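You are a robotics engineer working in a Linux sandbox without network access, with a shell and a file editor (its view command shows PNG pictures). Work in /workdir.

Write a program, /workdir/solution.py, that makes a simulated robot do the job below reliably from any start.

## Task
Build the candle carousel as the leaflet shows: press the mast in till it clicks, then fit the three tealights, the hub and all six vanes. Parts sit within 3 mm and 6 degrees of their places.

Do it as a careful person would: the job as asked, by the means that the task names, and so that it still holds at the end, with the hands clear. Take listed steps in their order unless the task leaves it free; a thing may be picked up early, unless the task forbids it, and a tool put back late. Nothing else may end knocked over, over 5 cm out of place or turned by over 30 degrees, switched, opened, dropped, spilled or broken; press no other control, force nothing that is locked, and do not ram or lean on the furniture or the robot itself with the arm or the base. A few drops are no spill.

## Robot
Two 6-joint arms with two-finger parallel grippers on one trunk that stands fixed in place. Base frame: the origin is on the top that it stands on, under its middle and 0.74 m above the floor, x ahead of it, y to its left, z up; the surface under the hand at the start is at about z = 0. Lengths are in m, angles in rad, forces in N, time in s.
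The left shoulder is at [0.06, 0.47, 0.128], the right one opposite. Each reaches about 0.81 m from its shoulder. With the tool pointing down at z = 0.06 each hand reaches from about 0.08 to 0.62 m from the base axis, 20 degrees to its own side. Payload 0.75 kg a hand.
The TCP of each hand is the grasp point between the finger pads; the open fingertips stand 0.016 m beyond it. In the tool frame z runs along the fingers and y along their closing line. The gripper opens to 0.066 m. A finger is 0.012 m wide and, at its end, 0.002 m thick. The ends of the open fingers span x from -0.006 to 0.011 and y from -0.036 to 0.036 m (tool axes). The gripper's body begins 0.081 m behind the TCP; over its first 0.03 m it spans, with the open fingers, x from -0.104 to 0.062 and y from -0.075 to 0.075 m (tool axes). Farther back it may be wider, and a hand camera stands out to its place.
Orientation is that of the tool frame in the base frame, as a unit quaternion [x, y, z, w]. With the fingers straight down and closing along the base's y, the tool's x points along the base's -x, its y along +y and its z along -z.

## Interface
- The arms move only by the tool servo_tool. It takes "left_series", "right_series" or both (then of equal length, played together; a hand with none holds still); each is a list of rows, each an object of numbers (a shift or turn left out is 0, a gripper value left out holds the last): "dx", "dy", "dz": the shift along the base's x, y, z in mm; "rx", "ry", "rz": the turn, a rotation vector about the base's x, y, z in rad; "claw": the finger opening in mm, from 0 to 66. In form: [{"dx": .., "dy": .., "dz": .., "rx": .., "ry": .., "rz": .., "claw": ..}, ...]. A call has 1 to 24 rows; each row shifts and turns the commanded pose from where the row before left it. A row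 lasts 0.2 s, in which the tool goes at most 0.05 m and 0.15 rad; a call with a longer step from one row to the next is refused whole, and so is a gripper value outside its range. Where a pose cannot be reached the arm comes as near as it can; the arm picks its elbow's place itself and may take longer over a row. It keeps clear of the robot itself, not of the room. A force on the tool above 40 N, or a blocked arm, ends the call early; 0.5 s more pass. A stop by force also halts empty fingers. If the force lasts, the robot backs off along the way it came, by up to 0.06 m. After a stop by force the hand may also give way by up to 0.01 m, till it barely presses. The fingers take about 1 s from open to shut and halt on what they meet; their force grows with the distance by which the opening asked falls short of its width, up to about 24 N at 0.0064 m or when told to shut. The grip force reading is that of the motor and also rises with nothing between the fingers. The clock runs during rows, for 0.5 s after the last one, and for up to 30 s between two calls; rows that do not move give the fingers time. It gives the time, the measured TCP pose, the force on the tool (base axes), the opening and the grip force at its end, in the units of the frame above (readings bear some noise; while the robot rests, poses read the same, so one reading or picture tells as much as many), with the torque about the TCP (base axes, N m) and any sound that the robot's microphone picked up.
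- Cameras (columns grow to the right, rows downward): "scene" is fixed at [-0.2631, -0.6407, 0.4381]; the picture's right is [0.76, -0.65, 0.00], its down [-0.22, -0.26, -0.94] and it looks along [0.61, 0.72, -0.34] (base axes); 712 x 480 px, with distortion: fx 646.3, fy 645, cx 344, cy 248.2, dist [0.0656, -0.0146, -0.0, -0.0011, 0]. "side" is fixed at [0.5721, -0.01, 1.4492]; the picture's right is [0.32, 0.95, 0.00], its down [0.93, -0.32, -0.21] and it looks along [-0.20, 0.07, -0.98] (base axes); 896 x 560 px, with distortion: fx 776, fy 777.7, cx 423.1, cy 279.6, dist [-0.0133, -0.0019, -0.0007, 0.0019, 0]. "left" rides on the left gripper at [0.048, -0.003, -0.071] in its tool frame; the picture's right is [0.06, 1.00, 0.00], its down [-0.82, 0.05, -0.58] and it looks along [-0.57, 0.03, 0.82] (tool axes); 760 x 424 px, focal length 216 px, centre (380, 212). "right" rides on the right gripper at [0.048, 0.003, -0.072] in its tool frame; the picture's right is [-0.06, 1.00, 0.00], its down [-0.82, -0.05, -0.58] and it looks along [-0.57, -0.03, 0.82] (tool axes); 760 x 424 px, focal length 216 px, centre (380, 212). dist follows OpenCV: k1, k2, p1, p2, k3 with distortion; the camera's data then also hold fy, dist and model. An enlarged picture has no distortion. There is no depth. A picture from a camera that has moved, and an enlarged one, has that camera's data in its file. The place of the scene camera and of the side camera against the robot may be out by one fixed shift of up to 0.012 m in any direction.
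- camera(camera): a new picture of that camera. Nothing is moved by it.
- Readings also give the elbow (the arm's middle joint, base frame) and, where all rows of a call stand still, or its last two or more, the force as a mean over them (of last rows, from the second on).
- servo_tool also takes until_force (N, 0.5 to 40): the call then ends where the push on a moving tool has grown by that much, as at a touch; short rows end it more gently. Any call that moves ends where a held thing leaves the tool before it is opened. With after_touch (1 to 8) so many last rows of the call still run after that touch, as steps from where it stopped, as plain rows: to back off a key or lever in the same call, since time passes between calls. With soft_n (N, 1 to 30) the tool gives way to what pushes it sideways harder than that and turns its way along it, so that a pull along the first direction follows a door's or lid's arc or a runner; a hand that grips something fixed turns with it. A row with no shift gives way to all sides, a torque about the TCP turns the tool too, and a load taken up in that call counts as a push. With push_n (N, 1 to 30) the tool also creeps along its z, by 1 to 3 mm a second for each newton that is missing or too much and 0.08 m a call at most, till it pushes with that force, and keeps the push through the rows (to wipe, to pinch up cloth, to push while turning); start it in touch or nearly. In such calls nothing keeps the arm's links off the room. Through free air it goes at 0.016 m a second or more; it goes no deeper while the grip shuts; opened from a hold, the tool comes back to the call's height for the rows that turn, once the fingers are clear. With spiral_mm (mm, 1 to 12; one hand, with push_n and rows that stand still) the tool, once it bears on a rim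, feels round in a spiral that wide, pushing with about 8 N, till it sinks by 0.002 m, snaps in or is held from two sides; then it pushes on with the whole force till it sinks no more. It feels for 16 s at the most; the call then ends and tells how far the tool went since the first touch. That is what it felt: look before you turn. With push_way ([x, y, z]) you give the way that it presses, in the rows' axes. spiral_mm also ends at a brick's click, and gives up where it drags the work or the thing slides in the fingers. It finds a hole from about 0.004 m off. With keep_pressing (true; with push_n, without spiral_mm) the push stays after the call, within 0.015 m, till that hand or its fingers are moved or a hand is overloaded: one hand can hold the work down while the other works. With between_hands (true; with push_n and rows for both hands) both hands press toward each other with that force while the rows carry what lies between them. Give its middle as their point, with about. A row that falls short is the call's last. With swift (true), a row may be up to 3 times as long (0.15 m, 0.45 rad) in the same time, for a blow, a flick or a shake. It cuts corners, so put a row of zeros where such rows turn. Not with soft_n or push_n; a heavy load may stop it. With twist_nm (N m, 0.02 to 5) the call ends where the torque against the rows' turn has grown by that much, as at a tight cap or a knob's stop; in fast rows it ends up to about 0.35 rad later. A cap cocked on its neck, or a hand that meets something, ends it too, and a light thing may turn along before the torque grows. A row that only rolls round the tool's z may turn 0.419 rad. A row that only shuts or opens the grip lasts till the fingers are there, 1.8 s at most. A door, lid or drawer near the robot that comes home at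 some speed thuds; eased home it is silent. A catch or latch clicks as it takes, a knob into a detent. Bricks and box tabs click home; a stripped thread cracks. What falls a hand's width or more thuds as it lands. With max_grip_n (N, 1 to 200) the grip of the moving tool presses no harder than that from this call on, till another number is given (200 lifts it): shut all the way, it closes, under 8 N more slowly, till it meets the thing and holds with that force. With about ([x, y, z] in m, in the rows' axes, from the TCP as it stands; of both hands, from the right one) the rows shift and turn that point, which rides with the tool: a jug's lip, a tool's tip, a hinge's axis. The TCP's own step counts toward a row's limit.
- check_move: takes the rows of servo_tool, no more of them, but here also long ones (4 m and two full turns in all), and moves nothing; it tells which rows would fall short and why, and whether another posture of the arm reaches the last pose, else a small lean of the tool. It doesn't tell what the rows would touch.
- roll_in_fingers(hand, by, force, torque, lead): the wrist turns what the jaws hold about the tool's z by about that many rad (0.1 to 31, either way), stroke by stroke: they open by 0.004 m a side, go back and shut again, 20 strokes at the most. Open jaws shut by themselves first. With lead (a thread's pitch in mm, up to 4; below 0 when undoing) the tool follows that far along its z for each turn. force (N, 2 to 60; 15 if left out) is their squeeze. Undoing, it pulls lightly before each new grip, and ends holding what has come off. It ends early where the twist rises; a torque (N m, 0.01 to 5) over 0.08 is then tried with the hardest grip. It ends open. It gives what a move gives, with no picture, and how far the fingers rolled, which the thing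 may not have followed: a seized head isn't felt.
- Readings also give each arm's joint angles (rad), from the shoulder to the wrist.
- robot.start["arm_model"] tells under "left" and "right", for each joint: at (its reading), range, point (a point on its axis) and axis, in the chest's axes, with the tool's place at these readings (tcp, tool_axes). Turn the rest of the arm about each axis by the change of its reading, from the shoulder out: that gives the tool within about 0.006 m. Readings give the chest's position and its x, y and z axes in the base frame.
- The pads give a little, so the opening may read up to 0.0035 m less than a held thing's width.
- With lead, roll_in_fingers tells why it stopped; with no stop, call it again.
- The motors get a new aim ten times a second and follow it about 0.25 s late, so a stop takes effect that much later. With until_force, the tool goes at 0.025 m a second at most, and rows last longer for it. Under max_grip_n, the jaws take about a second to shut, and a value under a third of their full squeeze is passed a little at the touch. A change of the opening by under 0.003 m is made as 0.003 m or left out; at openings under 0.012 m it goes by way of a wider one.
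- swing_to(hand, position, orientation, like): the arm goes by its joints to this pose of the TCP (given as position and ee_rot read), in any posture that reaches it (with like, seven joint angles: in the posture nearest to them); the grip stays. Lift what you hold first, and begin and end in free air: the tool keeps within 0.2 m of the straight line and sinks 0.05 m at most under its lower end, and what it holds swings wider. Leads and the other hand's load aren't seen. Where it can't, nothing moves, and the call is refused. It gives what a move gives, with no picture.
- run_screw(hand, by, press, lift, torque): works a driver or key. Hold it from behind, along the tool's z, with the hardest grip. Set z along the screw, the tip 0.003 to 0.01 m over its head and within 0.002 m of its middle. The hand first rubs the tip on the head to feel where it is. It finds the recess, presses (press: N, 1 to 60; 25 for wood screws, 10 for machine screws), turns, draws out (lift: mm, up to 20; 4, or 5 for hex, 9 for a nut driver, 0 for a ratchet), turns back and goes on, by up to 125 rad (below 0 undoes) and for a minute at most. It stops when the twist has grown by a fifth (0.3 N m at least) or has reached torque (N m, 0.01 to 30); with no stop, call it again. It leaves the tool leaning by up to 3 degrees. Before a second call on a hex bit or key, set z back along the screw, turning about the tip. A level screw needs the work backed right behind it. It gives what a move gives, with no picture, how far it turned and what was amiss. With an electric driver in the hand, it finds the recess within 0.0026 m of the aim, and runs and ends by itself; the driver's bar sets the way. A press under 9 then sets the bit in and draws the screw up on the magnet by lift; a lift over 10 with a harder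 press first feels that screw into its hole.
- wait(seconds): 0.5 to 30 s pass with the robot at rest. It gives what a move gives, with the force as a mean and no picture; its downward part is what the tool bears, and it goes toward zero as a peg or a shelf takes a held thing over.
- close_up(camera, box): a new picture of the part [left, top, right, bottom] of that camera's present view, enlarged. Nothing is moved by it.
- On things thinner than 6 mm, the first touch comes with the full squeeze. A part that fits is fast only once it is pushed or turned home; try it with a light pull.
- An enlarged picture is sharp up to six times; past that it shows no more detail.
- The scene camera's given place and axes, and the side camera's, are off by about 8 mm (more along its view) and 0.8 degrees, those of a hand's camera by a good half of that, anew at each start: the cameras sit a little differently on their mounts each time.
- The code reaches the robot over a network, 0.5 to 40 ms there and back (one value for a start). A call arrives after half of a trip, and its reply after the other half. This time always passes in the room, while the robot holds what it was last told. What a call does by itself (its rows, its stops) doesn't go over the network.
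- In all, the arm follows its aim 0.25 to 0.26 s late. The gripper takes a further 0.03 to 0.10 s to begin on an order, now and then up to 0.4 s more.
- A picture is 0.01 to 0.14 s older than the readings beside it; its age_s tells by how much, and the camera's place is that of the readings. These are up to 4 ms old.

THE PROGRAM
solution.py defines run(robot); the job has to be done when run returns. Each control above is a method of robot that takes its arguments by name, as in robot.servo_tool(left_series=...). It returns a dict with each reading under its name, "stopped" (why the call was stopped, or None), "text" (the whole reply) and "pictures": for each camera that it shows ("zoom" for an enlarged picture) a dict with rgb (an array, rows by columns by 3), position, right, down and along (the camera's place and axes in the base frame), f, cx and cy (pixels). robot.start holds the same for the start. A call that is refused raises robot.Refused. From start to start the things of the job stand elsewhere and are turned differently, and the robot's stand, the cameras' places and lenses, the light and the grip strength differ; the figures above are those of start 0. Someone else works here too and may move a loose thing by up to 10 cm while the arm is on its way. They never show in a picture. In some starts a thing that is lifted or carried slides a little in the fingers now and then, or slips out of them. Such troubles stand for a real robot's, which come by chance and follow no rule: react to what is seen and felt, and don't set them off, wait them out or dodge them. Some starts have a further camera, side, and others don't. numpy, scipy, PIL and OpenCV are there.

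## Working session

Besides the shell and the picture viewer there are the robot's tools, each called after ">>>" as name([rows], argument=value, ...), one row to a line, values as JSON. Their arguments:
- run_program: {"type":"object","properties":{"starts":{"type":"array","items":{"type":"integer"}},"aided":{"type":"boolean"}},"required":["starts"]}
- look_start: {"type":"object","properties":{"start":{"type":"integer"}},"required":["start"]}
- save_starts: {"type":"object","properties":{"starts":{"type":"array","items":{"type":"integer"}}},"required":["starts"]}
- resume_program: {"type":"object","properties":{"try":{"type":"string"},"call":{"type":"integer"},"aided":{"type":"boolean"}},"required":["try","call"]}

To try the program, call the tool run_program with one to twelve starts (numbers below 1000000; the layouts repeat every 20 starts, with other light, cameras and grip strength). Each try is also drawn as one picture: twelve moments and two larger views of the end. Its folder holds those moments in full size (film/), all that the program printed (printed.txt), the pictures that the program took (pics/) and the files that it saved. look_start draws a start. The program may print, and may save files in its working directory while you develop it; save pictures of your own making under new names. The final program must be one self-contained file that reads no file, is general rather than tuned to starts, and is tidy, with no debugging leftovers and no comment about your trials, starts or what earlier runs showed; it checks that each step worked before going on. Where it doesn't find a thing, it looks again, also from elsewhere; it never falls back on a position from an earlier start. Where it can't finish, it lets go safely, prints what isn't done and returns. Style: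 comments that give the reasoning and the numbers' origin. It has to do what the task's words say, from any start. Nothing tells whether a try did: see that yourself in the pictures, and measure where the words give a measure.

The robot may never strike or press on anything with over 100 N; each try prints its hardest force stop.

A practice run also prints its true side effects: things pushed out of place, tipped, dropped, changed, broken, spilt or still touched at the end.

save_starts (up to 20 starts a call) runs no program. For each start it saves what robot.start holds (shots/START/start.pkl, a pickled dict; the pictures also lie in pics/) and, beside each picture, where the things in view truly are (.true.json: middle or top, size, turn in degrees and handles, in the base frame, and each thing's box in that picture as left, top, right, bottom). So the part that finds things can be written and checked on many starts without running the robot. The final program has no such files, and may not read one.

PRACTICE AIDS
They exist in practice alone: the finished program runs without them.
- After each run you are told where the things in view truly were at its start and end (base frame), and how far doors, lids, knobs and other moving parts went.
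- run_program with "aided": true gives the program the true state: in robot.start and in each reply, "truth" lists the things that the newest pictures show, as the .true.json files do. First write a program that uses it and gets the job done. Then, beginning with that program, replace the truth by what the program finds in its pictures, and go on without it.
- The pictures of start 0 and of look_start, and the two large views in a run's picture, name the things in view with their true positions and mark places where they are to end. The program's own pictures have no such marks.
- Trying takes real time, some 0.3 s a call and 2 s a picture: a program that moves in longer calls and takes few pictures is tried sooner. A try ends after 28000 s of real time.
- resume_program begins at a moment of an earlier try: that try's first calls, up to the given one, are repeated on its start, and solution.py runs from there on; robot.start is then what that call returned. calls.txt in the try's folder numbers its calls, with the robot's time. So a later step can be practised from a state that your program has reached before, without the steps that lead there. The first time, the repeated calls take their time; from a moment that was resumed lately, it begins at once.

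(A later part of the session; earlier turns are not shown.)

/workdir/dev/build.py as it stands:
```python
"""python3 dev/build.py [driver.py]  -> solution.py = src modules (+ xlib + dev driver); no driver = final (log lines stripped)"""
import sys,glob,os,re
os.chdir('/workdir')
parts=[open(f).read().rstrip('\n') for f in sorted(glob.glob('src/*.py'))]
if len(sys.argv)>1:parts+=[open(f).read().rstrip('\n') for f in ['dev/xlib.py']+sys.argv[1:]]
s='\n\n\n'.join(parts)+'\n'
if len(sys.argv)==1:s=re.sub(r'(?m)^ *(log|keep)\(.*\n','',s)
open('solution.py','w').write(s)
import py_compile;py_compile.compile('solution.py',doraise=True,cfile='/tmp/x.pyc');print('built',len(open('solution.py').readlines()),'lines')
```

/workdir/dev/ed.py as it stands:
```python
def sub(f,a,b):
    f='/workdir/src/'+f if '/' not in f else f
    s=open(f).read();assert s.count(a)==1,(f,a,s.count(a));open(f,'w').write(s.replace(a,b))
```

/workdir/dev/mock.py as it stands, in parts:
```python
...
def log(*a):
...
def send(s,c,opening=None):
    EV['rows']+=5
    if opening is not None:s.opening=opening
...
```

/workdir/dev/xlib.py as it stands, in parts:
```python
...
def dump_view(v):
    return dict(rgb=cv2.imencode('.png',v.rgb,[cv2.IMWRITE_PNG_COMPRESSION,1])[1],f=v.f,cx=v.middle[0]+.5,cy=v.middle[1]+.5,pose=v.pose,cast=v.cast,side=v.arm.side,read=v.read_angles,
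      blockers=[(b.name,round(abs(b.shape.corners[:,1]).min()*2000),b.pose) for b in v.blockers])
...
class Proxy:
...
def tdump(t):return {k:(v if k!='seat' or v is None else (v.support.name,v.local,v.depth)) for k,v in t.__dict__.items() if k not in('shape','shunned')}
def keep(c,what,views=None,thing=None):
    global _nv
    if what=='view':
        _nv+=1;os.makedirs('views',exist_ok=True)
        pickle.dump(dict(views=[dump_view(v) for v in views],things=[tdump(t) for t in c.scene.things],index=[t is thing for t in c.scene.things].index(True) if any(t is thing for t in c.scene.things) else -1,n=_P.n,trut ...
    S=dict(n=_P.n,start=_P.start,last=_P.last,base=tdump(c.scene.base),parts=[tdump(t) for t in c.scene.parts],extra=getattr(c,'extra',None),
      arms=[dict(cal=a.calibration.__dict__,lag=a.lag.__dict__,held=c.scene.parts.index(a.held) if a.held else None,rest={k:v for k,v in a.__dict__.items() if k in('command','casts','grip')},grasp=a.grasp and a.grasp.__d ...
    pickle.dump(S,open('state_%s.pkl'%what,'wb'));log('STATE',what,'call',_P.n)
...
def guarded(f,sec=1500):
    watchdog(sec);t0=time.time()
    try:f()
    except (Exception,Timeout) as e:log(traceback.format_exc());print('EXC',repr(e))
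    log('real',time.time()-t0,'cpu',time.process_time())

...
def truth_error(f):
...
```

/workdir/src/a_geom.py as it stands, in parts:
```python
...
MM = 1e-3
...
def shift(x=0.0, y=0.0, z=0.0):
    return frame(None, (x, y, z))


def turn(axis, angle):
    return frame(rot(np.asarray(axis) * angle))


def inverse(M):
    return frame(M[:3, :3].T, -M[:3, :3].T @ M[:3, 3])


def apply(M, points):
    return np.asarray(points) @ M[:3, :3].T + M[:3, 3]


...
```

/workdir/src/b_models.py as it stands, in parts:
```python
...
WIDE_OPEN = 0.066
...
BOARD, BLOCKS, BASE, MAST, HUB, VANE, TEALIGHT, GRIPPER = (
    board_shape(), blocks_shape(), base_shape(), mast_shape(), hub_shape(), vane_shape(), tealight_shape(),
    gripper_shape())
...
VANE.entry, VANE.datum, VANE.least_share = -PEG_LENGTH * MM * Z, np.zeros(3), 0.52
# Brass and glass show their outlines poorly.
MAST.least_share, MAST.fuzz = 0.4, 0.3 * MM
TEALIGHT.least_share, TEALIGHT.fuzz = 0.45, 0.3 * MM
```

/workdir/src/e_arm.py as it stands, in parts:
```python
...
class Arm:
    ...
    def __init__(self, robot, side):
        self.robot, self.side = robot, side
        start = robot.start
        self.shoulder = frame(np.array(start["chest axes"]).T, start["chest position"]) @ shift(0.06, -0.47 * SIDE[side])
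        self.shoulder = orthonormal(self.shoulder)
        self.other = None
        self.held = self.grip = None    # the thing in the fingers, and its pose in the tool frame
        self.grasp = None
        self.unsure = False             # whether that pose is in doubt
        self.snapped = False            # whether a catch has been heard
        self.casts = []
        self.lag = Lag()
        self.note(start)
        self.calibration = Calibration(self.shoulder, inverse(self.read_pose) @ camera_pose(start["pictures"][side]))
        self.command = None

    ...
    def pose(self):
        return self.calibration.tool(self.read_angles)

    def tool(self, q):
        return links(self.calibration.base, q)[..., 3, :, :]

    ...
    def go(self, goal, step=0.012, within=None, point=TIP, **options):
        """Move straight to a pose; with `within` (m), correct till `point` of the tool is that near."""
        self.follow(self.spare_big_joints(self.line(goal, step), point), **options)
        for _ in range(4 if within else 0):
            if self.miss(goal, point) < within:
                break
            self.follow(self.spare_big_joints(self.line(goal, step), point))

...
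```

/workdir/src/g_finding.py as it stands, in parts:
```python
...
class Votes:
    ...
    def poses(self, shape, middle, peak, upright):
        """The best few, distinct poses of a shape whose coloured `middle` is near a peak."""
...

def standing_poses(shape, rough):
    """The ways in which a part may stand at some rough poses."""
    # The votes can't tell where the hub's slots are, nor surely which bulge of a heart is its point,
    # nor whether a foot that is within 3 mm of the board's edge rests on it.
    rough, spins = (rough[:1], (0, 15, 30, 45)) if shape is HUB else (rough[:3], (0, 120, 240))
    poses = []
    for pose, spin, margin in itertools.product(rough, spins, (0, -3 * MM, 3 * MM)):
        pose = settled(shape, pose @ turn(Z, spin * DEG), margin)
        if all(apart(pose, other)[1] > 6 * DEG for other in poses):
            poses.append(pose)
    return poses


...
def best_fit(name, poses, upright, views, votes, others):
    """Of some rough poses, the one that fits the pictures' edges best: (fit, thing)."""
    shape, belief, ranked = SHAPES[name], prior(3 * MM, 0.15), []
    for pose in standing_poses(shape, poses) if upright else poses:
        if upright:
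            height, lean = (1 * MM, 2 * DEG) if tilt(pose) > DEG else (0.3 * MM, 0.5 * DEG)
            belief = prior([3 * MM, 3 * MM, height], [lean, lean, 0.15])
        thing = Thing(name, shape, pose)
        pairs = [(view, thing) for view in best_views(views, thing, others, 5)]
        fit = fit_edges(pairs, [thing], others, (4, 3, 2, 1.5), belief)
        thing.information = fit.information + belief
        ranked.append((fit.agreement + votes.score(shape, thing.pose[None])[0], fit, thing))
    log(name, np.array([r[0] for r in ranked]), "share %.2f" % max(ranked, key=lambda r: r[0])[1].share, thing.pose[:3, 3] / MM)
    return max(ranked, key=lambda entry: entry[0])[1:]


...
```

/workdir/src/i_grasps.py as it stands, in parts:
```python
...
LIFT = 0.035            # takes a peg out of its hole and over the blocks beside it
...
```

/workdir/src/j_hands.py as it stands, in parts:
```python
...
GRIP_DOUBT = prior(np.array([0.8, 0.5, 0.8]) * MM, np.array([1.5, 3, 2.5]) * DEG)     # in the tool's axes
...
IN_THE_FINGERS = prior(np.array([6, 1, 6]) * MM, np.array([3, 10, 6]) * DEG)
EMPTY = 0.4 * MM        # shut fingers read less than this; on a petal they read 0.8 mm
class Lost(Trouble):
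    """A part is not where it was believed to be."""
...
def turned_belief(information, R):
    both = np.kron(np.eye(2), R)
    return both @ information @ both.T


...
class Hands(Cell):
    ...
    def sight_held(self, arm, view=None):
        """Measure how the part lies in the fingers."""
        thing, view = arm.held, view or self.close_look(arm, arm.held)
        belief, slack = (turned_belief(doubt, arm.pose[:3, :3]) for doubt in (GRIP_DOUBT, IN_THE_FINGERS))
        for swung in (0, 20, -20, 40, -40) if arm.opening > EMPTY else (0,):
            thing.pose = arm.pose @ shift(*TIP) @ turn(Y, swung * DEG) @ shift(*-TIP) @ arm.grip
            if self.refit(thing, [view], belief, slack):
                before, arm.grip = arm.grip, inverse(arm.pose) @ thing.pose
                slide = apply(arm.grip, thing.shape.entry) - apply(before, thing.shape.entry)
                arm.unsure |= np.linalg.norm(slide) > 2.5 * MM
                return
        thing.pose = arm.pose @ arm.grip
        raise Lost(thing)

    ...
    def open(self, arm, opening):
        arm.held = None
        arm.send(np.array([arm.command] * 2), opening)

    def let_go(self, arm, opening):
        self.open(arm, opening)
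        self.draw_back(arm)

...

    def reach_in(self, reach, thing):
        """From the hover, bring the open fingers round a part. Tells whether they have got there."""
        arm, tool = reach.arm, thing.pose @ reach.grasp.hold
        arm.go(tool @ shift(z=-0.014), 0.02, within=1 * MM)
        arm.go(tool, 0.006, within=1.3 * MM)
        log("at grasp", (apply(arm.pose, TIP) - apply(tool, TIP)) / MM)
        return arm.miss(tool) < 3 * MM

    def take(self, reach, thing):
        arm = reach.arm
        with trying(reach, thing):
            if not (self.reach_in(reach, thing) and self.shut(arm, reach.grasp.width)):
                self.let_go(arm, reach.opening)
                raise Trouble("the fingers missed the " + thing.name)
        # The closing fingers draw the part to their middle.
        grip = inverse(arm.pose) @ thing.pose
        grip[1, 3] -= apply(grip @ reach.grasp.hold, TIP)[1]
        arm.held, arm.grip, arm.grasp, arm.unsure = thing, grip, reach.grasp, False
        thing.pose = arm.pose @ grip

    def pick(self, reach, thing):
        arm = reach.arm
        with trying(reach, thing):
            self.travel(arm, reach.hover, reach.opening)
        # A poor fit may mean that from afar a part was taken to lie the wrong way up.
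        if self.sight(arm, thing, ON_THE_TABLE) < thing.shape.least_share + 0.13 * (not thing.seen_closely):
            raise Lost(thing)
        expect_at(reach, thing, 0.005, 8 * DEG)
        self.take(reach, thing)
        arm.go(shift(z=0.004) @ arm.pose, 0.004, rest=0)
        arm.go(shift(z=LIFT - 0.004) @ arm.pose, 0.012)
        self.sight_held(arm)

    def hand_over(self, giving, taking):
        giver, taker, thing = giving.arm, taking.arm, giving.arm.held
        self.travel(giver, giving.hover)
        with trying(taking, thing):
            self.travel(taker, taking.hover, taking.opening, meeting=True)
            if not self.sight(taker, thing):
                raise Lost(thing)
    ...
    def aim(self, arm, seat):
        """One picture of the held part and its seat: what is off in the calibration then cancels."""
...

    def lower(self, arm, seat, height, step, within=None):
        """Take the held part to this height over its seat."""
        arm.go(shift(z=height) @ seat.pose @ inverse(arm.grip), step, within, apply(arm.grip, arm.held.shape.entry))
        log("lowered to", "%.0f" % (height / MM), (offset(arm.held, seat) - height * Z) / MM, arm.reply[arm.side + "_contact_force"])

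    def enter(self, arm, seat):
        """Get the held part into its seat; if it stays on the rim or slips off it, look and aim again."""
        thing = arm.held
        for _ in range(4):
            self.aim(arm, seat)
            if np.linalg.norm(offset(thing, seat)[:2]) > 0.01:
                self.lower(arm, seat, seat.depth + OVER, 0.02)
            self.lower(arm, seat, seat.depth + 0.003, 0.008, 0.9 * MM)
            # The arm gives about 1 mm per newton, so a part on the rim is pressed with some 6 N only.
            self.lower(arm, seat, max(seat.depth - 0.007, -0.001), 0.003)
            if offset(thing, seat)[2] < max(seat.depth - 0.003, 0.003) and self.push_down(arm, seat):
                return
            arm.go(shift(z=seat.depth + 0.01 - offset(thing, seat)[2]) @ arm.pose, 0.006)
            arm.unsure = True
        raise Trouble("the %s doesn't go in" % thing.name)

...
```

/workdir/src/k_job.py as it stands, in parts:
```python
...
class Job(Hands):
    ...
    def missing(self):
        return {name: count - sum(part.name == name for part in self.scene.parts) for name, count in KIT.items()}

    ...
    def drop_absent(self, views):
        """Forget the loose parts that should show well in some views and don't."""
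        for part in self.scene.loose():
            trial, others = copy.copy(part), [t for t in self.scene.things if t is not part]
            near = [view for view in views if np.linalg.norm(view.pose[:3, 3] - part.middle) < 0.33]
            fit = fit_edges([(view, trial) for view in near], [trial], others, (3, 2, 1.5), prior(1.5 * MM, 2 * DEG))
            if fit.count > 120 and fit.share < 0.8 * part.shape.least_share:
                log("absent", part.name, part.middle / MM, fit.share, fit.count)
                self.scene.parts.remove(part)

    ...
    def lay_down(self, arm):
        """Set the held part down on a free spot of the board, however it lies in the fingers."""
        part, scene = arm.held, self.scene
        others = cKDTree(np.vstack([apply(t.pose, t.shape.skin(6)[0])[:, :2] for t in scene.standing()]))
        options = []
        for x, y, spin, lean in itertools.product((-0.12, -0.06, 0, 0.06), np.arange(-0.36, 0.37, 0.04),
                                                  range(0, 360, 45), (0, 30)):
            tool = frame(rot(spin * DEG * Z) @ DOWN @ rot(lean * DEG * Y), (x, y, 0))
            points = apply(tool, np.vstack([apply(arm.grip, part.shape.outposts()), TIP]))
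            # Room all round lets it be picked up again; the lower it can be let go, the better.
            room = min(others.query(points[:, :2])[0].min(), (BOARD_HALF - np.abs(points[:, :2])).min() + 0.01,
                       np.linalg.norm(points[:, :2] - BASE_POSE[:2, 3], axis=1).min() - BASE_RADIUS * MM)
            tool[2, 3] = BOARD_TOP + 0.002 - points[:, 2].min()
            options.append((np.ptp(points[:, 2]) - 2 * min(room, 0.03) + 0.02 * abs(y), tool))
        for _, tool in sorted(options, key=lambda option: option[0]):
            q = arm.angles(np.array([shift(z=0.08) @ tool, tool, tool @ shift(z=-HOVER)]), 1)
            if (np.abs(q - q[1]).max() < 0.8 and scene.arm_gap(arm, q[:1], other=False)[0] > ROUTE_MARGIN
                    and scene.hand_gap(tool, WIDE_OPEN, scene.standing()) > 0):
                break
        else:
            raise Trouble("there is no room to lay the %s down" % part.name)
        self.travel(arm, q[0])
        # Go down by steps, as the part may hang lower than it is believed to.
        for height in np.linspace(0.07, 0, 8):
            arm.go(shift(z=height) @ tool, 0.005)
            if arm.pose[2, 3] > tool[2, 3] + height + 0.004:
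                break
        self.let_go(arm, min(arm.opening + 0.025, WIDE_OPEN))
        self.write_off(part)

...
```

```bash
cd /workdir; grep -n "least_share" src/*.py | cut -c1-140; python3 - <<'E'
exec(open('/workdir/dev/ed.py').read())
sub('b_models.py','''# Brass and glass show their outlines poorly.
MAST.least_share, MAST.fuzz = 0.4, 0.3 * MM
''','''# Brass and glass show their outlines poorly. A mast shows over 75 % of its own; the wrong way round, about 55 %.
MAST.least_share, MAST.fuzz = 0.62, 0.3 * MM
''')
sub('g_finding.py','''def standing_poses(shape, rough):
    """The ways in which a part may stand at some rough poses."""
    # The votes can't tell where the hub's slots are, nor surely which bulge of a heart is its point,
''','''def candidates(shape, rough, upright):
    """The ways in which a part may stand or lie at some rough poses."""
    if shape is MAST:
        # The votes can't tell its ends apart, and hardly where along its axis it is.
        ways_round = np.eye(4), shift(z=0.135) @ turn(X, math.pi)
        return [pose @ shift(z=along) @ way for pose in rough[:2] for way in ways_round for along in (0, -0.009, 0.009)]
    if not upright:
        return rough
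    # The votes can't tell where the hub's slots are, nor surely which bulge of a heart is its point,
''')
sub('g_finding.py','for pose in standing_poses(shape, poses) if upright else poses:','for pose in candidates(shape, poses, upright):')
sub('k_job.py','fit.share < 0.8 * part.shape.least_share','fit.share < 0.37')
sub('e_arm.py','''        self.grasp = None
''','''        self.grasp = self.gripped = None    # how it was taken, and the opening then
''')
sub('j_hands.py','''        belief, slack = (turned_belief(doubt, arm.pose[:3, :3]) for doubt in (GRIP_DOUBT, IN_THE_FINGERS))
''','''        if abs(arm.opening - arm.gripped) > 2.5 * MM:   # the fingers have got onto another part of it, or off it
            raise Lost(thing)
        belief, slack = (turned_belief(doubt, arm.pose[:3, :3]) for doubt in (GRIP_DOUBT, IN_THE_FINGERS))
''')
sub('j_hands.py','''        arm.held, arm.grip, arm.grasp, arm.unsure = thing, grip, reach.grasp, False
''','''        arm.held, arm.grip, arm.grasp, arm.gripped, arm.unsure = thing, grip, reach.grasp, arm.opening, False
''')
sub('j_hands.py','''        arm.go(shift(z=LIFT - 0.004) @ arm.pose, 0.012)
        self.sight_held(arm)
''','''        arm.go(shift(z=LIFT - 0.004) @ arm.pose, 0.012)
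        try:
            self.sight_held(arm)
        except Lost:
            # Nothing is carried off that hangs in the fingers who knows how.
            if arm.opening > EMPTY:
                self.set_down(arm, LIFT, reach.opening)
            raise
''')
sub('j_hands.py','''    def reach_in(self, reach, thing):
''','''    def set_down(self, arm, drop, opening):
        """Lower the held part and let go; by steps, as it may hang lower than it is believed to."""
        start = arm.pose
        for depth in np.linspace(0, drop, 1 + math.ceil(drop / 0.01))[1:]:
            arm.go(shift(z=-depth) @ start, 0.005)
            if arm.pose[2, 3] > start[2, 3] - depth + 0.004:
                break
        self.let_go(arm, opening)

    def reach_in(self, reach, thing):
''')
sub('k_job.py','''        # Go down by steps, as the part may hang lower than it is believed to.
        for height in np.linspace(0.07, 0, 8):
            arm.go(shift(z=height) @ tool, 0.005)
            if arm.pose[2, 3] > tool[2, 3] + height + 0.004:
                break
        self.let_go(arm, min(arm.opening + 0.025, WIDE_OPEN))
''','''        self.set_down(arm, arm.pose[2, 3] - tool[2, 3], min(arm.opening + 0.025, WIDE_OPEN))
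''')
E
sed -n '/^class Shape/,/^def /p' src/a_geom.py | head -40
```

```text
src/a_geom.py:230:        self.least_share = 0.55     # of its outline, a true fit finds this much at the least
src/b_models.py:122:VANE.entry, VANE.datum, VANE.least_share = -PEG_LENGTH * MM * Z, np.zeros(3), 0.52
src/b_models.py:124:MAST.least_share, MAST.fuzz = 0.4, 0.3 * MM
src/b_models.py:125:TEALIGHT.least_share, TEALIGHT.fuzz = 0.45, 0.3 * MM
src/g_finding.py:228:            if fit.share > shape.least_share:
src/j_hands.py:107:            if fit.share > best[0].share + 0.1 * (best[0].share > thing.shape.least_share):
src/j_hands.py:112:        found = fit.share > thing.shape.least_share and fit.count >= 25
src/j_hands.py:257:        if self.sight(arm, thing, ON_THE_TABLE) < thing.shape.least_share + 0.13 * (not thing.seen_closely):
src/k_job.py:91:            if fit.count > 120 and fit.share < 0.8 * part.shape.least_share:
class Shape:
    """A rigid thing, with points strewn along its edges and over its skin."""

    def __init__(self, solids, spacing, edges=()):
        self.solids = solids
        self.entry = np.zeros(3)    # the point that enters the thing's seat first
        self.least_share = 0.55     # of its outline, a true fit finds this much at the least
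        self.fuzz = 0.15 * MM       # how well the modelled edges agree with the real ones
        self.opaque = [s for s in solids if s.colour]
        self.corners = np.vstack([s.corners for s in solids])
        self.centre = (self.corners.min(0) + self.corners.max(0)) / 2
        self.radius = np.linalg.norm(self.corners - self.centre, axis=1).max()
        self.datum = self.centre    # the point by which its place is judged
        rows = []
        for a, b, n1, n2, fold, colour, face_z in [e for s in self.opaque for e in s.edges] + list(edges):
            count = max(1, round(np.linalg.norm(b - a) / (spacing * MM)))
            along, out = unit(b - a), unit(n1 + n2)
            for t in (np.arange(count) + 0.5) / count:
                p = a + t * (b - a)
                probe = p + 0.3 * MM * out if face_z is None else np.r_[p[:2], face_z + 0.2 * MM]
                rows.append(np.r_[p, along, n1, n2, probe, fold, colour, face_z is not None])
        rows = np.array(rows).reshape(-1, 18)
        rows = rows[self.distance(rows[:, 12:15], self.opaque) > 0]
        self.points, self.along, self.normal1, self.normal2, self.probes = (rows[:, i:i + 3] for i in range(0, 15, 3))
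        self.fold, self.colour, self.in_hole = rows[:, 15] > 0, rows[:, 16].astype(int), rows[:, 17] > 0

    def distance(self, points, solids=None):
        """Signed distance of points from the shape; near corners it errs on the short side."""
        return np.min([(points @ s.normals.T + s.offsets).max(-1) for s in solids or self.solids], axis=0)

    @functools.cache
    def skin(self, spacing, visible=False):
        """Points about `spacing` mm apart all over the surface, with their normals and colours."""
        rng = np.random.default_rng(0)
        rows = []
        solids = self.opaque if visible else self.solids
        for s in solids:
            a, b, c = s.triangles.transpose(1, 0, 2)
            area = np.linalg.norm(np.cross(b - a, c - a), axis=1) / 2
            pick = rng.choice(len(area), int(8 * area.sum() / (spacing * MM) ** 2) + 8, p=area / area.sum())
```

```bash
cd /workdir; python3 dev/t76.py runs/02[459]_* runs/031_*; python3 dev/t76.py runs/031_start76
```

```text
274 19 cols: err r,t,z; off17 r,t; off7 r, dz, dtilt
[ 0.46 -0.04 -0.39 -0.06 -0.    0.02  0.22 -0.02] [0.45 0.4  0.6  0.49 0.47 0.44 2.37 0.55]
[[ 0.9   0.03  0.4  -0.77  0.14 -0.58  4.41 -0.4 ]
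 [ 0.98 -0.12 -0.7  -0.46 -0.38 -0.99  4.18  0.4 ]
 [ 0.18 -0.61 -0.2   1.28  0.78  1.58  5.97 -0.5 ]
 [ 0.14 -0.49 -0.5   0.16  0.39  1.3   5.25 -0.2 ]
 [ 0.34 -0.29 -0.1   0.19 -0.03  0.81  4.87  0.  ]
 [-0.54 -0.35  0.2  -0.84  0.03  0.47  4.46  0.1 ]
 [ 0.46  0.91  0.3  -0.49  0.1   0.1   5.33  0.6 ]
 [-0.12 -0.19  0.1  -0.13  0.72  0.1   5.01 -0.2 ]
 [ 0.66  0.29  0.3  -0.09 -0.26 -0.12  4.81  0.1 ]
 [ 1.5  -0.26  0.   -0.65 -0.29 -0.34  4.94 -0.5 ]
 [ 0.3  -0.09 -0.3  -0.17  0.49 -0.85  4.18 -0.1 ]
 [ 0.67 -0.22 -0.1  -0.23  0.59 -0.65  5.79  0.2 ]
 [ 0.18  0.22 -0.7  -0.43 -0.36 -0.61  4.84  1.2 ]
 [ 0.78 -0.72 -1.   -0.74  0.18 -0.45  4.24  0.7 ]
 [ 0.29  0.29 -0.7  -1.62 -2.19 -0.92  5.08 -0.2 ]
 [ 0.67 -0.45  0.1   0.25 -0.57  0.18  4.72  0.2 ]
 [ 1.04  0.47 -0.4  -0.51 -0.53  0.16  4.64 -0.2 ]
 [ 1.7   0.48 -0.1  -0.39  0.19  0.32  4.31 -0.4 ]
 [ 1.7   0.03 -0.2  -0.22 -0.36  0.16  4.59 -0.4 ]]
-9 -1.5 21 7
-1.5 -1 32 1
-1 -0.5 96 4
-0.5 0 62 5
0 0.5 46 1
0.5 1 13 0
1 9 4 1
10 4 cols: err r,t,z; off17 r,t; off7 r, dz, dtilt
[ 0.8   0.09 -0.2  -0.1  -0.26  0.15  1.85 -0.39] [0.64 0.46 0.49 0.43 0.45 0.28 2.51 0.42]
[[ 0.67 -0.45  0.1   0.25 -0.57  0.18  4.72  0.2 ]
 [ 1.04  0.47 -0.4  -0.51 -0.53  0.16  4.64 -0.2 ]
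 [ 1.7   0.48 -0.1  -0.39  0.19  0.32  4.31 -0.4 ]
 [ 1.7   0.03 -0.2  -0.22 -0.36  0.16  4.59 -0.4 ]]
-9 -1.5 4 3
-1.5 -1 1 0
-1 -0.5 1 0
-0.5 0 1 1
0 0.5 3 0
0.5 1 0 0
1 9 0 0
```

```bash
cd /workdir; python3 - <<'E'
exec(open('/workdir/dev/ed.py').read())
sub('j_hands.py','''    def lower(self, arm, seat, height, step, within=None):
        """Take the held part to this height over its seat."""
        arm.go(shift(z=height) @ seat.pose @ inverse(arm.grip), step, within, apply(arm.grip, arm.held.shape.entry))
''','''    def lower(self, arm, seat, height, step, within=None, aside=0.0):
        """Take the held part to this height over its seat, and so far aside along its x."""
        goal = shift(z=height) @ seat.pose @ shift(x=aside) @ inverse(arm.grip)
        arm.go(goal, step, within, apply(arm.grip, arm.held.shape.entry))
''')
sub('j_hands.py','''        for _ in range(4):
            self.aim(arm, seat)
''','''        # A held vane is seen 0.5 mm too far from the hub's middle on average, and at most 1.7 mm.
        for aside in np.array([0.5, 0.8, 1.8, -0.5]) * MM * (thing.shape is VANE):
            self.aim(arm, seat)
''')
sub('j_hands.py','seat.depth + 0.003, 0.008, 0.9 * MM)','seat.depth + 0.003, 0.008, 0.9 * MM, aside)')
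sub('j_hands.py','max(seat.depth - 0.007, -0.001), 0.003)','max(seat.depth - 0.007, -0.001), 0.003, aside=aside)')
E
sed -i "s/('command','casts','grip')/('command','casts','grip','gripped')/" dev/xlib.py
cat > dev/x_fault.py <<'E'
# drops parts on purpose in mid-carry, to exercise the recovery
class Faulty(Job):
    def __init__(s,r):
        super().__init__(r)
        s.frng=np.random.default_rng(int(abs(r.start['left_position'][0]*1e4+r.start['right_position'][1]*3e4)))
        s.carries=collections.Counter();s.ns=0
        s.when={'mast':{1},'tealight':{int(s.frng.integers(1,4))},'hub':{1},'vane':{int(s.frng.integers(1,6)),int(s.frng.integers(6,12))}}
        for k in list(s.when):
            if k not in FAULTS:s.when[k]=set()
    def drive(s,arm,way,opening=None):
        if arm.held:
            n=arm.held.name;s.carries[n]+=1
            if s.carries[n] in s.when[n]:
                pts=[arm.q]+list(way);u=s.frng.random()*len(way);k=int(u);mid=pts[k]+(u-k)*(pts[k+1]-pts[k])
                super().drive(arm,pts[1:k+1]+[mid])
                log('FAULT drop',n,arm.held.middle/MM)
                arm.send(np.array([arm.command]*4),min(arm.opening+0.012,0.066));arm.send(np.array([arm.command]*5),0.0)
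                way=pts[k+1:]
        super().drive(arm,way,opening)
    def take_stock(s,views,**region):
        s.ns+=1
        if s.ns>1:
            os.makedirs('stock',exist_ok=True)
            pickle.dump(dict(views=[dump_view(v) for v in views],parts=[tdump(t) for t in s.scene.parts],missing=s.missing(),region=region,truth=_P.truth,origin=_P.origin),open('stock/%02d.pkl'%s.ns,'wb'))
        before=list(s.scene.parts);h=super().take_stock(views,**region)
        if s.ns>1:
            for t in s.scene.parts:
                if t not in before:log('STOCK',s.ns,t.name,truth_error(t))
        return h
FAULTS=('mast','tealight','hub','vane')
Job=Faulty
_run=run
def run(robot):
    guarded(lambda:_run(Proxy(robot)),4200)
E
cat dev/mk.sh; python3 dev/build.py dev/x_fault.py; timeout 900 python3 dev/mock.py runs/031_start70/state_survey.pkl | tail -5
```

```text
#!/bin/bash
# run the mock on two CPUs
A=();B=();i=0;for p in "$@";do if ((i++%2));then A+=($p);else B+=($p);fi;done
timeout 560 python3 dev/mock.py ${A[@]} > /tmp/a.txt 2>&1 &
timeout 560 python3 dev/mock.py ${B[@]} > /tmp/b.txt 2>&1; wait; cat /tmp/a.txt /tmp/b.txt | cut -c1-220 | tail -50
built 3058 lines
runs/031_start70/state_survey.pkl {'mast': 1, 'tealight': 3, 'hub': 1, 'vane': 6} {'rows': 1988.0, 'pics': 104, 'board': 1, 'meet': 6, 'drag': 1} sim~398 cpu 79
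```

>>> run_program(starts=[100,101,102,103,104,105,106,107,108,109], aided=true)

```text
start 100: the program ran to its end; ended at 547 s after 346 calls; force stops 0; side effects: none; picture: runs/032_start100/film.png
truly, at the start (base frame, m): red heart tealight middle [0.29, 0.49, 0.017], turned 129.0 degrees; red heart tealight middle [0.232, 0.226, 0.021], turned 48.0 degrees; red heart tealight middle [0.199, 0.149, 0.017], turned -110.0 degrees; fan hub middle [0.359, 0.306, 0.026], turned -102.0 degrees; petal vane middle [0.206, -0.236, 0.01], turned 68.0 degrees; petal vane middle [0.348, -0.06, 0.029], turned 125.0 degrees; petal vane middle [0.451, -0.108, 0.019], turned -10.0 degrees; petal vane middle [0.21, -0.087, 0.015], turned 51.0 degrees; petal vane middle [0.341, -0.219, 0.02], turned 69.0 degrees; petal vane middle [0.521, -0.233, 0.015], turned 122.0 degrees; brass mast middle [0.443, 0.23, 0.088], turned -90.0 degrees; carousel base middle [0.363, 0.08, 0.019], turned -90.0 degrees; teal work board middle [0.373, 0.08, 0.014], turned -90.0 degrees; candle carousel leaflet middle [0.64, 0.08, 0.133], turned -90.0 degrees
truly, at the end (base frame, m): red heart tealight middle [0.388, 0.036, 0.035], turned 30.0 degrees; red heart tealight middle [0.389, 0.124, 0.035], turned 151.0 degrees; red heart tealight middle [0.313, 0.08, 0.035], turned -91.0 degrees; fan hub middle [0.259, 0.191, 0.025], turned 36.0 degrees; petal vane middle [0.206, -0.236, 0.01], turned 68.0 degrees; petal vane middle [0.348, -0.061, 0.029], turned 125.0 degrees; petal vane middle [0.451, -0.108, 0.019], turned -10.0 degrees; petal vane middle [0.21, -0.087, 0.015], turned 51.0 degrees; petal vane middle [0.341, -0.219, 0.02], turned 69.0 degrees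; petal vane middle [0.521, -0.233, 0.015], turned 122.0 degrees; brass mast middle [0.363, 0.08, 0.09], turned 48.0 degrees; carousel base middle [0.363, 0.08, 0.019], turned -90.0 degrees; teal work board middle [0.373, 0.08, 0.014], turned -90.0 degrees
Not done: 1 of 1 hub(s) not fitted.
Not done: 6 of 6 vane(s) not fitted.

start 101: the program ran to its end; ended at 919 s after 565 calls; force stops 0; side effects: none; picture: runs/032_start101/film.png
truly, at the start (base frame, m): red heart tealight middle [0.302, 0.048, 0.021], turned 91.0 degrees; red heart tealight middle [0.238, 0.001, 0.021], turned -115.0 degrees; red heart tealight middle [0.242, -0.088, 0.021], turned 30.0 degrees; fan hub middle [0.345, 0.26, 0.026], turned 160.0 degrees; petal vane middle [0.193, -0.364, 0.01], turned 52.0 degrees; petal vane middle [0.358, -0.245, 0.029], turned -90.0 degrees; petal vane middle [0.396, -0.207, 0.02], turned -81.0 degrees; petal vane middle [0.171, -0.18, 0.011], turned -47.0 degrees; petal vane middle [0.385, -0.407, 0.016], turned -47.0 degrees; petal vane middle [0.521, -0.351, 0.022], turned -132.0 degrees; brass mast middle [0.443, 0.08, 0.088], turned -90.0 degrees; carousel base middle [0.363, -0.07, 0.019], turned -90.0 degrees; teal work board middle [0.373, -0.07, 0.014], turned -90.0 degrees; candle carousel leaflet middle [0.65, -0.054, 0.133], turned -91.0 degrees
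truly, at the end (base frame, m): red heart tealight middle [0.388, -0.027, 0.035], turned 150.0 degrees; red heart tealight middle [0.313, -0.069, 0.035], turned -90.0 degrees; red heart tealight middle [0.388, -0.112, 0.035], turned 30.0 degrees; fan hub middle [0.363, -0.07, 0.161], turned 92.0 degrees; petal vane middle [0.311, -0.103, 0.161], turned -148.0 degrees; petal vane middle [0.415, -0.037, 0.161], turned 32.0 degrees; petal vane middle [0.366, -0.131, 0.161], turned -88.0 degrees; petal vane middle [0.418, -0.098, 0.161], turned -28.0 degrees; petal vane middle [0.309, -0.041, 0.161], turned 153.0 degrees; petal vane middle [0.361, -0.009, 0.161], turned 92.0 degrees; brass mast middle [0.363, -0.07, 0.09], turned -53.0 degrees

start 102: the program ran to its end; ended at 1114 s after 634 calls; force stops 0; side effects: none; picture: runs/032_start102/film.png
truly, at the start (base frame, m): red heart tealight middle [0.093, 0.033, 0.012], turned -95.0 degrees; red heart tealight middle [0.033, 0.107, 0.012], turned -35.0 degrees; red heart tealight middle [0.204, 0.353, 0.021], turned -122.0 degrees; fan hub middle [0.347, 0.36, 0.026], turned 68.0 degrees; petal vane middle [0.236, -0.35, 0.018], turned -19.0 degrees; petal vane middle [0.434, 0.105, 0.019], turned 53.0 degrees; petal vane middle [0.436, -0.138, 0.019], turned -117.0 degrees; petal vane middle [0.284, -0.249, 0.023], turned 24.0 degrees; petal vane middle [0.393, -0.25, 0.022], turned 177.0 degrees; petal vane middle [0.388, -0.359, 0.023], turned 146.0 degrees; brass mast middle [0.393, 0.18, 0.088], turned -90.0 degrees; carousel base middle [0.313, 0.03, 0.019], turned -90.0 degrees; teal work board middle [0.323, 0.03, 0.014], turned -90.0 degrees; candle carousel leaflet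 middle [0.59, 0.03, 0.133], turned -90.0 degrees
truly, at the end (base frame, m): red heart tealight middle [0.337, -0.013, 0.035], turned 30.0 degrees; red heart tealight middle [0.338, 0.073, 0.035], turned 150.0 degrees; red heart tealight middle [0.264, 0.031, 0.035], turned -89.0 degrees; fan hub middle [0.313, 0.03, 0.161], turned -27.0 degrees; petal vane middle [0.262, -0.231, 0.02], turned 70.0 degrees; petal vane middle [0.452, 0.089, 0.02], turned 43.0 degrees; petal vane middle [0.31, 0.092, 0.159], turned 93.0 degrees; petal vane middle [0.258, 0.058, 0.161], turned 153.0 degrees; petal vane middle [0.316, -0.031, 0.163], turned -87.0 degrees; petal vane middle [0.365, 0.063, 0.16], turned 33.0 degrees; brass mast middle [0.313, 0.03, 0.09], turned -87.0 degrees
Not done: 2 of 6 vane(s) not fitted.

start 103: the program ran to its end; ended at 1010 s after 580 calls; force stops 0; side effects: none; picture: runs/032_start103/film.png
truly, at the start (base frame, m): red heart tealight middle [0.15, 0.007, 0.012], turned 154.0 degrees; red heart tealight middle [0.232, 0.376, 0.021], turned 95.0 degrees; red heart tealight middle [0.231, 0.086, 0.021], turned 177.0 degrees; fan hub middle [0.391, 0.353, 0.026], turned 135.0 degrees; petal vane middle [0.185, 0.153, 0.01], turned 77.0 degrees; petal vane middle [0.347, -0.116, 0.019], turned 81.0 degrees; petal vane middle [0.504, -0.011, 0.019], turned -104.0 degrees; petal vane middle [0.236, -0.368, 0.014], turned -161.0 degrees; petal vane middle [0.344, -0.325, 0.019], turned -108.0 degrees; petal vane middle [0.467, -0.297, 0.018], turned -151.0 degrees; brass mast middle [0.443, 0.18, 0.088], turned -90.0 degrees; carousel base middle [0.363, 0.03, 0.019], turned -90.0 degrees; teal work board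 middle [0.373, 0.03, 0.014], turned -90.0 degrees; candle carousel leaflet middle [0.642, 0.046, 0.133], turned -89.0 degrees
truly, at the end (base frame, m): red heart tealight middle [0.388, 0.074, 0.035], turned 150.0 degrees; red heart tealight middle [0.389, -0.013, 0.035], turned 30.0 degrees; red heart tealight middle [0.314, 0.03, 0.035], turned -89.0 degrees; fan hub middle [0.363, 0.03, 0.161], turned 63.0 degrees; petal vane middle [0.334, -0.024, 0.161], turned -117.0 degrees; petal vane middle [0.396, -0.021, 0.161], turned -57.0 degrees; petal vane middle [0.424, 0.033, 0.161], turned 3.0 degrees; petal vane middle [0.391, 0.085, 0.161], turned 63.0 degrees; petal vane middle [0.301, 0.027, 0.161], turned -177.0 degrees; petal vane middle [0.329, 0.082, 0.161], turned 123.0 degrees; brass mast middle [0.363, 0.03, 0.09], turned 100.0 degrees

start 104: the program ran to its end; ended at 876 s after 542 calls; force stops 0; side effects: none; picture: runs/032_start104/film.png
truly, at the start (base frame, m): red heart tealight middle [0.234, -0.03, 0.021], turned -115.0 degrees; red heart tealight middle [0.165, 0.166, 0.012], turned -52.0 degrees; red heart tealight middle [0.266, 0.356, 0.021], turned 12.0 degrees; fan hub middle [0.436, 0.206, 0.026], turned 144.0 degrees; petal vane middle [0.279, -0.211, 0.02], turned 86.0 degrees; petal vane middle [0.358, -0.195, 0.029], turned -90.0 degrees; petal vane middle [0.445, -0.177, 0.022], turned 143.0 degrees; petal vane middle [0.281, -0.352, 0.019], turned -17.0 degrees; petal vane middle [0.358, -0.32, 0.029], turned -90.0 degrees; petal vane middle [0.502, -0.337, 0.019], turned -58.0 degrees; brass mast middle [0.443, 0.13, 0.088], turned -90.0 degrees; carousel base middle [0.363, -0.02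, 0.019], turned -90.0 degrees; teal work board middle [0.373, -0.02, 0.014], turned -90.0 degrees; candle carousel leaflet middle [0.643, -0.037, 0.133], turned -90.0 degrees
truly, at the end (base frame, m): red heart tealight middle [0.313, -0.02, 0.035], turned -90.0 degrees; red heart tealight middle [0.389, 0.023, 0.035], turned 150.0 degrees; red heart tealight middle [0.389, -0.064, 0.035], turned 28.0 degrees; fan hub middle [0.363, -0.02, 0.161], turned -29.0 degrees; petal vane middle [0.417, -0.049, 0.161], turned -29.0 degrees; petal vane middle [0.31, -0.051, 0.161], turned -149.0 degrees; petal vane middle [0.415, 0.012, 0.161], turned 31.0 degrees; petal vane middle [0.309, 0.01, 0.161], turned 151.0 degrees; petal vane middle [0.364, -0.081, 0.161], turned -89.0 degrees; petal vane middle [0.362, 0.042, 0.161], turned 91.0 degrees; brass mast middle [0.363, -0.02, 0.09], turned 45.0 degrees

start 105: the program ran to its end; ended at 761 s after 436 calls; force stops 0; side effects: none; picture: runs/032_start105/film.png
truly, at the start (base frame, m): red heart tealight middle [0.197, 0.273, 0.021], turned 55.0 degrees; red heart tealight middle [0.142, 0.183, 0.015], turned -53.0 degrees; red heart tealight middle [0.255, 0.344, 0.021], turned 113.0 degrees; fan hub middle [0.435, 0.229, 0.026], turned 116.0 degrees; petal vane middle [0.125, -0.002, 0.013], turned 146.0 degrees; petal vane middle [0.309, -0.191, 0.021], turned 143.0 degrees; petal vane middle [0.431, -0.174, 0.019], turned -134.0 degrees; petal vane middle [0.104, -0.239, 0.011], turned 64.0 degrees; petal vane middle [0.294, -0.416, 0.014], turned -160.0 degrees; petal vane middle [0.403, -0.328, 0.016], turned 17.0 degrees; brass mast middle [0.393, 0.13, 0.088], turned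 -90.0 degrees; carousel base middle [0.313, -0.02, 0.019], turned -90.0 degrees; teal work board middle [0.323, -0.02, 0.014], turned -90.0 degrees; candle carousel leaflet middle [0.595, -0.033, 0.133], turned -89.0 degrees
truly, at the end (base frame, m): red heart tealight middle [0.338, 0.022, 0.035], turned 149.0 degrees; red heart tealight middle [0.264, -0.02, 0.035], turned -89.0 degrees; red heart tealight middle [0.338, -0.063, 0.035], turned 30.0 degrees; fan hub middle [0.313, -0.02, 0.161], turned -30.0 degrees; petal vane middle [0.125, -0.002, 0.013], turned 146.0 degrees; petal vane middle [0.309, -0.191, 0.021], turned 143.0 degrees; petal vane middle [0.431, -0.174, 0.019], turned -134.0 degrees; petal vane middle [0.104, -0.239, 0.011], turned 64.0 degrees; petal vane middle [0.294, -0.416, 0.014], turned -160.0 degrees; petal vane middle [0.403, -0.328, 0.016], turned 16.0 degrees; brass mast middle [0.313, -0.02, 0.09], turned 169.0 degrees
Not done: 1 of 1 hub(s) not fitted.
Not done: 6 of 6 vane(s) not fitted.

start 106: the program ran to its end; ended at 1022 s after 619 calls; force stops 1, the hardest at 40 N; side effects: none; picture: runs/032_start106/film.png
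truly, at the start (base frame, m): red heart tealight middle [0.312, 0.403, 0.021], turned -161.0 degrees; red heart tealight middle [0.113, 0.245, 0.012], turned 101.0 degrees; red heart tealight middle [0.227, 0.192, 0.021], turned -19.0 degrees; fan hub middle [0.375, 0.311, 0.026], turned -174.0 degrees; petal vane middle [0.203, 0.047, 0.008], turned -88.0 degrees; petal vane middle [0.358, -0.096, 0.029], turned -90.0 degrees; petal vane middle [0.543, -0.061, 0.017], turned -85.0 degrees; petal vane middle [0.225, -0.233, 0.018], turned -10.0 degrees; petal vane middle [0.409, -0.221, 0.023], turned -147.0 degrees; petal vane middle [0.544, -0.198, 0.01], turned -105.0 degrees; brass mast middle [0.443, 0.23, 0.088], turned -90.0 degrees; carousel base middle [0.363, 0.08, 0.019], turned -90.0 degrees; teal work board middle [0.373, 0.08, 0.014], turned -90.0 degrees; candle carousel leaflet middle [0.645, 0.097, 0.133], turned -90.0 degrees
truly, at the end (base frame, m): red heart tealight middle [0.388, 0.124, 0.035], turned 148.0 degrees; red heart tealight middle [0.389, 0.036, 0.035], turned 31.0 degrees; red heart tealight middle [0.314, 0.079, 0.035], turned -91.0 degrees; fan hub middle [0.363, 0.08, 0.161], turned -124.0 degrees; petal vane middle [0.425, 0.076, 0.161], turned -4.0 degrees; petal vane middle [0.39, 0.025, 0.161], turned -64.0 degrees; petal vane middle [0.336, 0.135, 0.161], turned 116.0 degrees; petal vane middle [0.398, 0.131, 0.161], turned 56.0 degrees; petal vane middle [0.329, 0.029, 0.161], turned -124.0 degrees; petal vane middle [0.302, 0.084, 0.161], turned 176.0 degrees; brass mast middle [0.363, 0.08, 0.09], turned 69.0 degrees; carousel base middle [0.363, 0.08, 0.019], turned -90.0 degrees

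start 107: the program ran to its end; ended at 1255 s after 738 calls; force stops 0; side effects: none; picture: runs/032_start107/film.png
truly, at the start (base frame, m): red heart tealight middle [0.144, -0.078, 0.012], turned -174.0 degrees; red heart tealight middle [0.199, 0.052, 0.017], turned 73.0 degrees; red heart tealight middle [0.274, 0.324, 0.021], turned 37.0 degrees; fan hub middle [0.424, 0.323, 0.026], turned 48.0 degrees; petal vane middle [0.278, -0.197, 0.017], turned -23.0 degrees; petal vane middle [0.358, -0.195, 0.029], turned -90.0 degrees; petal vane middle [0.437, -0.148, 0.03], turned 25.0 degrees; petal vane middle [0.206, -0.297, 0.012], turned 1.0 degrees; petal vane middle [0.543, -0.357, 0.01], turned -117.0 degrees; petal vane middle [0.387, -0.326, 0.019], turned 161.0 degrees; brass mast middle [0.443, 0.13, 0.088], turned -90.0 degrees; carousel base middle [0.363, -0.02, 0.019], turned -90.0 degrees; teal work board middle [0.373, -0.02, 0.014], turned -90.0 degrees; candle carousel leaflet middle [0.649, -0.04, 0.133], turned -89.0 degrees
truly, at the end (base frame, m): red heart tealight middle [0.314, -0.02, 0.035], turned -91.0 degrees; red heart tealight middle [0.388, 0.023, 0.035], turned 150.0 degrees; red heart tealight middle [0.388, -0.064, 0.035], turned 30.0 degrees; fan hub middle [0.363, -0.02, 0.161], turned -85.0 degrees; petal vane middle [0.368, -0.082, 0.161], turned -85.0 degrees; petal vane middle [0.308, 0.006, 0.161], turned 155.0 degrees; petal vane middle [0.313, -0.055, 0.161], turned -145.0 degrees; petal vane middle [0.358, 0.041, 0.162], turned 95.0 degrees; petal vane middle [0.419, -0.046, 0.161], turned -25.0 degrees; petal vane middle [0.414, 0.015, 0.161], turned 35.0 degrees; brass mast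 middle [0.363, -0.02, 0.09], turned 56.0 degrees

start 108: the program ran to its end; ended at 402 s after 192 calls; force stops 0; side effects: none; picture: runs/032_start108/film.png
truly, at the start (base frame, m): red heart tealight middle [0.312, 0.23, 0.021], turned 159.0 degrees; red heart tealight middle [0.207, 0.019, 0.019], turned 103.0 degrees; red heart tealight middle [0.22, 0.192, 0.021], turned -121.0 degrees; fan hub middle [0.37, 0.357, 0.026], turned 119.0 degrees; petal vane middle [0.191, -0.265, 0.007], turned -111.0 degrees; petal vane middle [0.358, -0.196, 0.029], turned -90.0 degrees; petal vane middle [0.434, -0.174, 0.03], turned 168.0 degrees; petal vane middle [0.191, -0.123, 0.014], turned 148.0 degrees; petal vane middle [0.506, -0.296, 0.018], turned 90.0 degrees; petal vane middle [0.417, -0.376, 0.018], turned -141.0 degrees; brass mast middle [0.443, 0.13, 0.088], turned -90.0 degrees; carousel base middle [0.363, -0.02, 0.019], turned -90.0 degrees; teal work board middle [0.373, -0.02, 0.014], turned -90.0 degrees; candle carousel leaflet middle [0.64, -0.02, 0.133], turned -90.0 degrees
truly, at the end (base frame, m): red heart tealight middle [0.312, 0.23, 0.021], turned 159.0 degrees; red heart tealight middle [0.207, 0.019, 0.019], turned 103.0 degrees; red heart tealight middle [0.22, 0.192, 0.021], turned -121.0 degrees; fan hub middle [0.37, 0.357, 0.026], turned 119.0 degrees; petal vane middle [0.191, -0.265, 0.007], turned -111.0 degrees; petal vane middle [0.358, -0.196, 0.029], turned -90.0 degrees; petal vane middle [0.434, -0.174, 0.03], turned 168.0 degrees; petal vane middle [0.191, -0.123, 0.014], turned 148.0 degrees; petal vane middle [0.506, -0.296, 0.018], turned 90.0 degrees; petal vane middle [0.417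, -0.376, 0.018], turned -141.0 degrees; brass mast middle [0.496, 0.083, 0.031], turned -83.0 degrees
Not done: 1 of 1 mast(s) not fitted.
Not done: 3 of 3 tealight(s) not fitted.
Not done: 1 of 1 hub(s) not fitted.
Not done: 6 of 6 vane(s) not fitted.

start 109: the program ran to its end; ended at 544 s after 359 calls; force stops 0; side effects: none; picture: runs/032_start109/film.png
truly, at the start (base frame, m): red heart tealight middle [0.314, 0.326, 0.021], turned -172.0 degrees; red heart tealight middle [0.243, 0.198, 0.021], turned 84.0 degrees; red heart tealight middle [0.263, 0.47, 0.021], turned 111.0 degrees; fan hub middle [0.39, 0.39, 0.026], turned -36.0 degrees; petal vane middle [0.263, -0.155, 0.019], turned -178.0 degrees; petal vane middle [0.358, -0.096, 0.029], turned -90.0 degrees; petal vane middle [0.499, -0.082, 0.019], turned -110.0 degrees; petal vane middle [0.219, -0.287, 0.016], turned -40.0 degrees; petal vane middle [0.365, -0.266, 0.019], turned -67.0 degrees; petal vane middle [0.466, -0.253, 0.019], turned 103.0 degrees; brass mast middle [0.443, 0.23, 0.088], turned -90.0 degrees; carousel base middle [0.363, 0.08, 0.019], turned -90.0 degrees; teal work board middle [0.373, 0.08, 0.014], turned -90.0 degrees; candle carousel leaflet middle [0.645, 0.054, 0.133], turned -90.0 degrees
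truly, at the end (base frame, m): red heart tealight middle [0.388, 0.123, 0.035], turned 151.0 degrees; red heart tealight middle [0.313, 0.08, 0.035], turned -91.0 degrees; red heart tealight middle [0.389, 0.037, 0.035], turned 30.0 degrees; fan hub middle [0.497, 0.098, 0.025], turned -57.0 degrees; petal vane middle [0.263, -0.155, 0.019], turned -178.0 degrees; petal vane middle [0.358, -0.095, 0.029], turned -90.0 degrees; petal vane middle [0.499, -0.082, 0.019], turned -110.0 degrees; petal vane middle [0.219, -0.287, 0.016], turned -40.0 degrees; petal vane middle [0.365, -0.266, 0.019], turned -67.0 degrees; petal vane middle [0.466, -0.253, 0.019], turned 103.0 degrees; brass mast middle [0.363, 0.08, 0.09], turned -92.0 degrees; carousel base middle [0.363, 0.08, 0.019], turned -90.0 degrees
Not done: 1 of 1 hub(s) not fitted.
Not done: 6 of 6 vane(s) not fitted.
```

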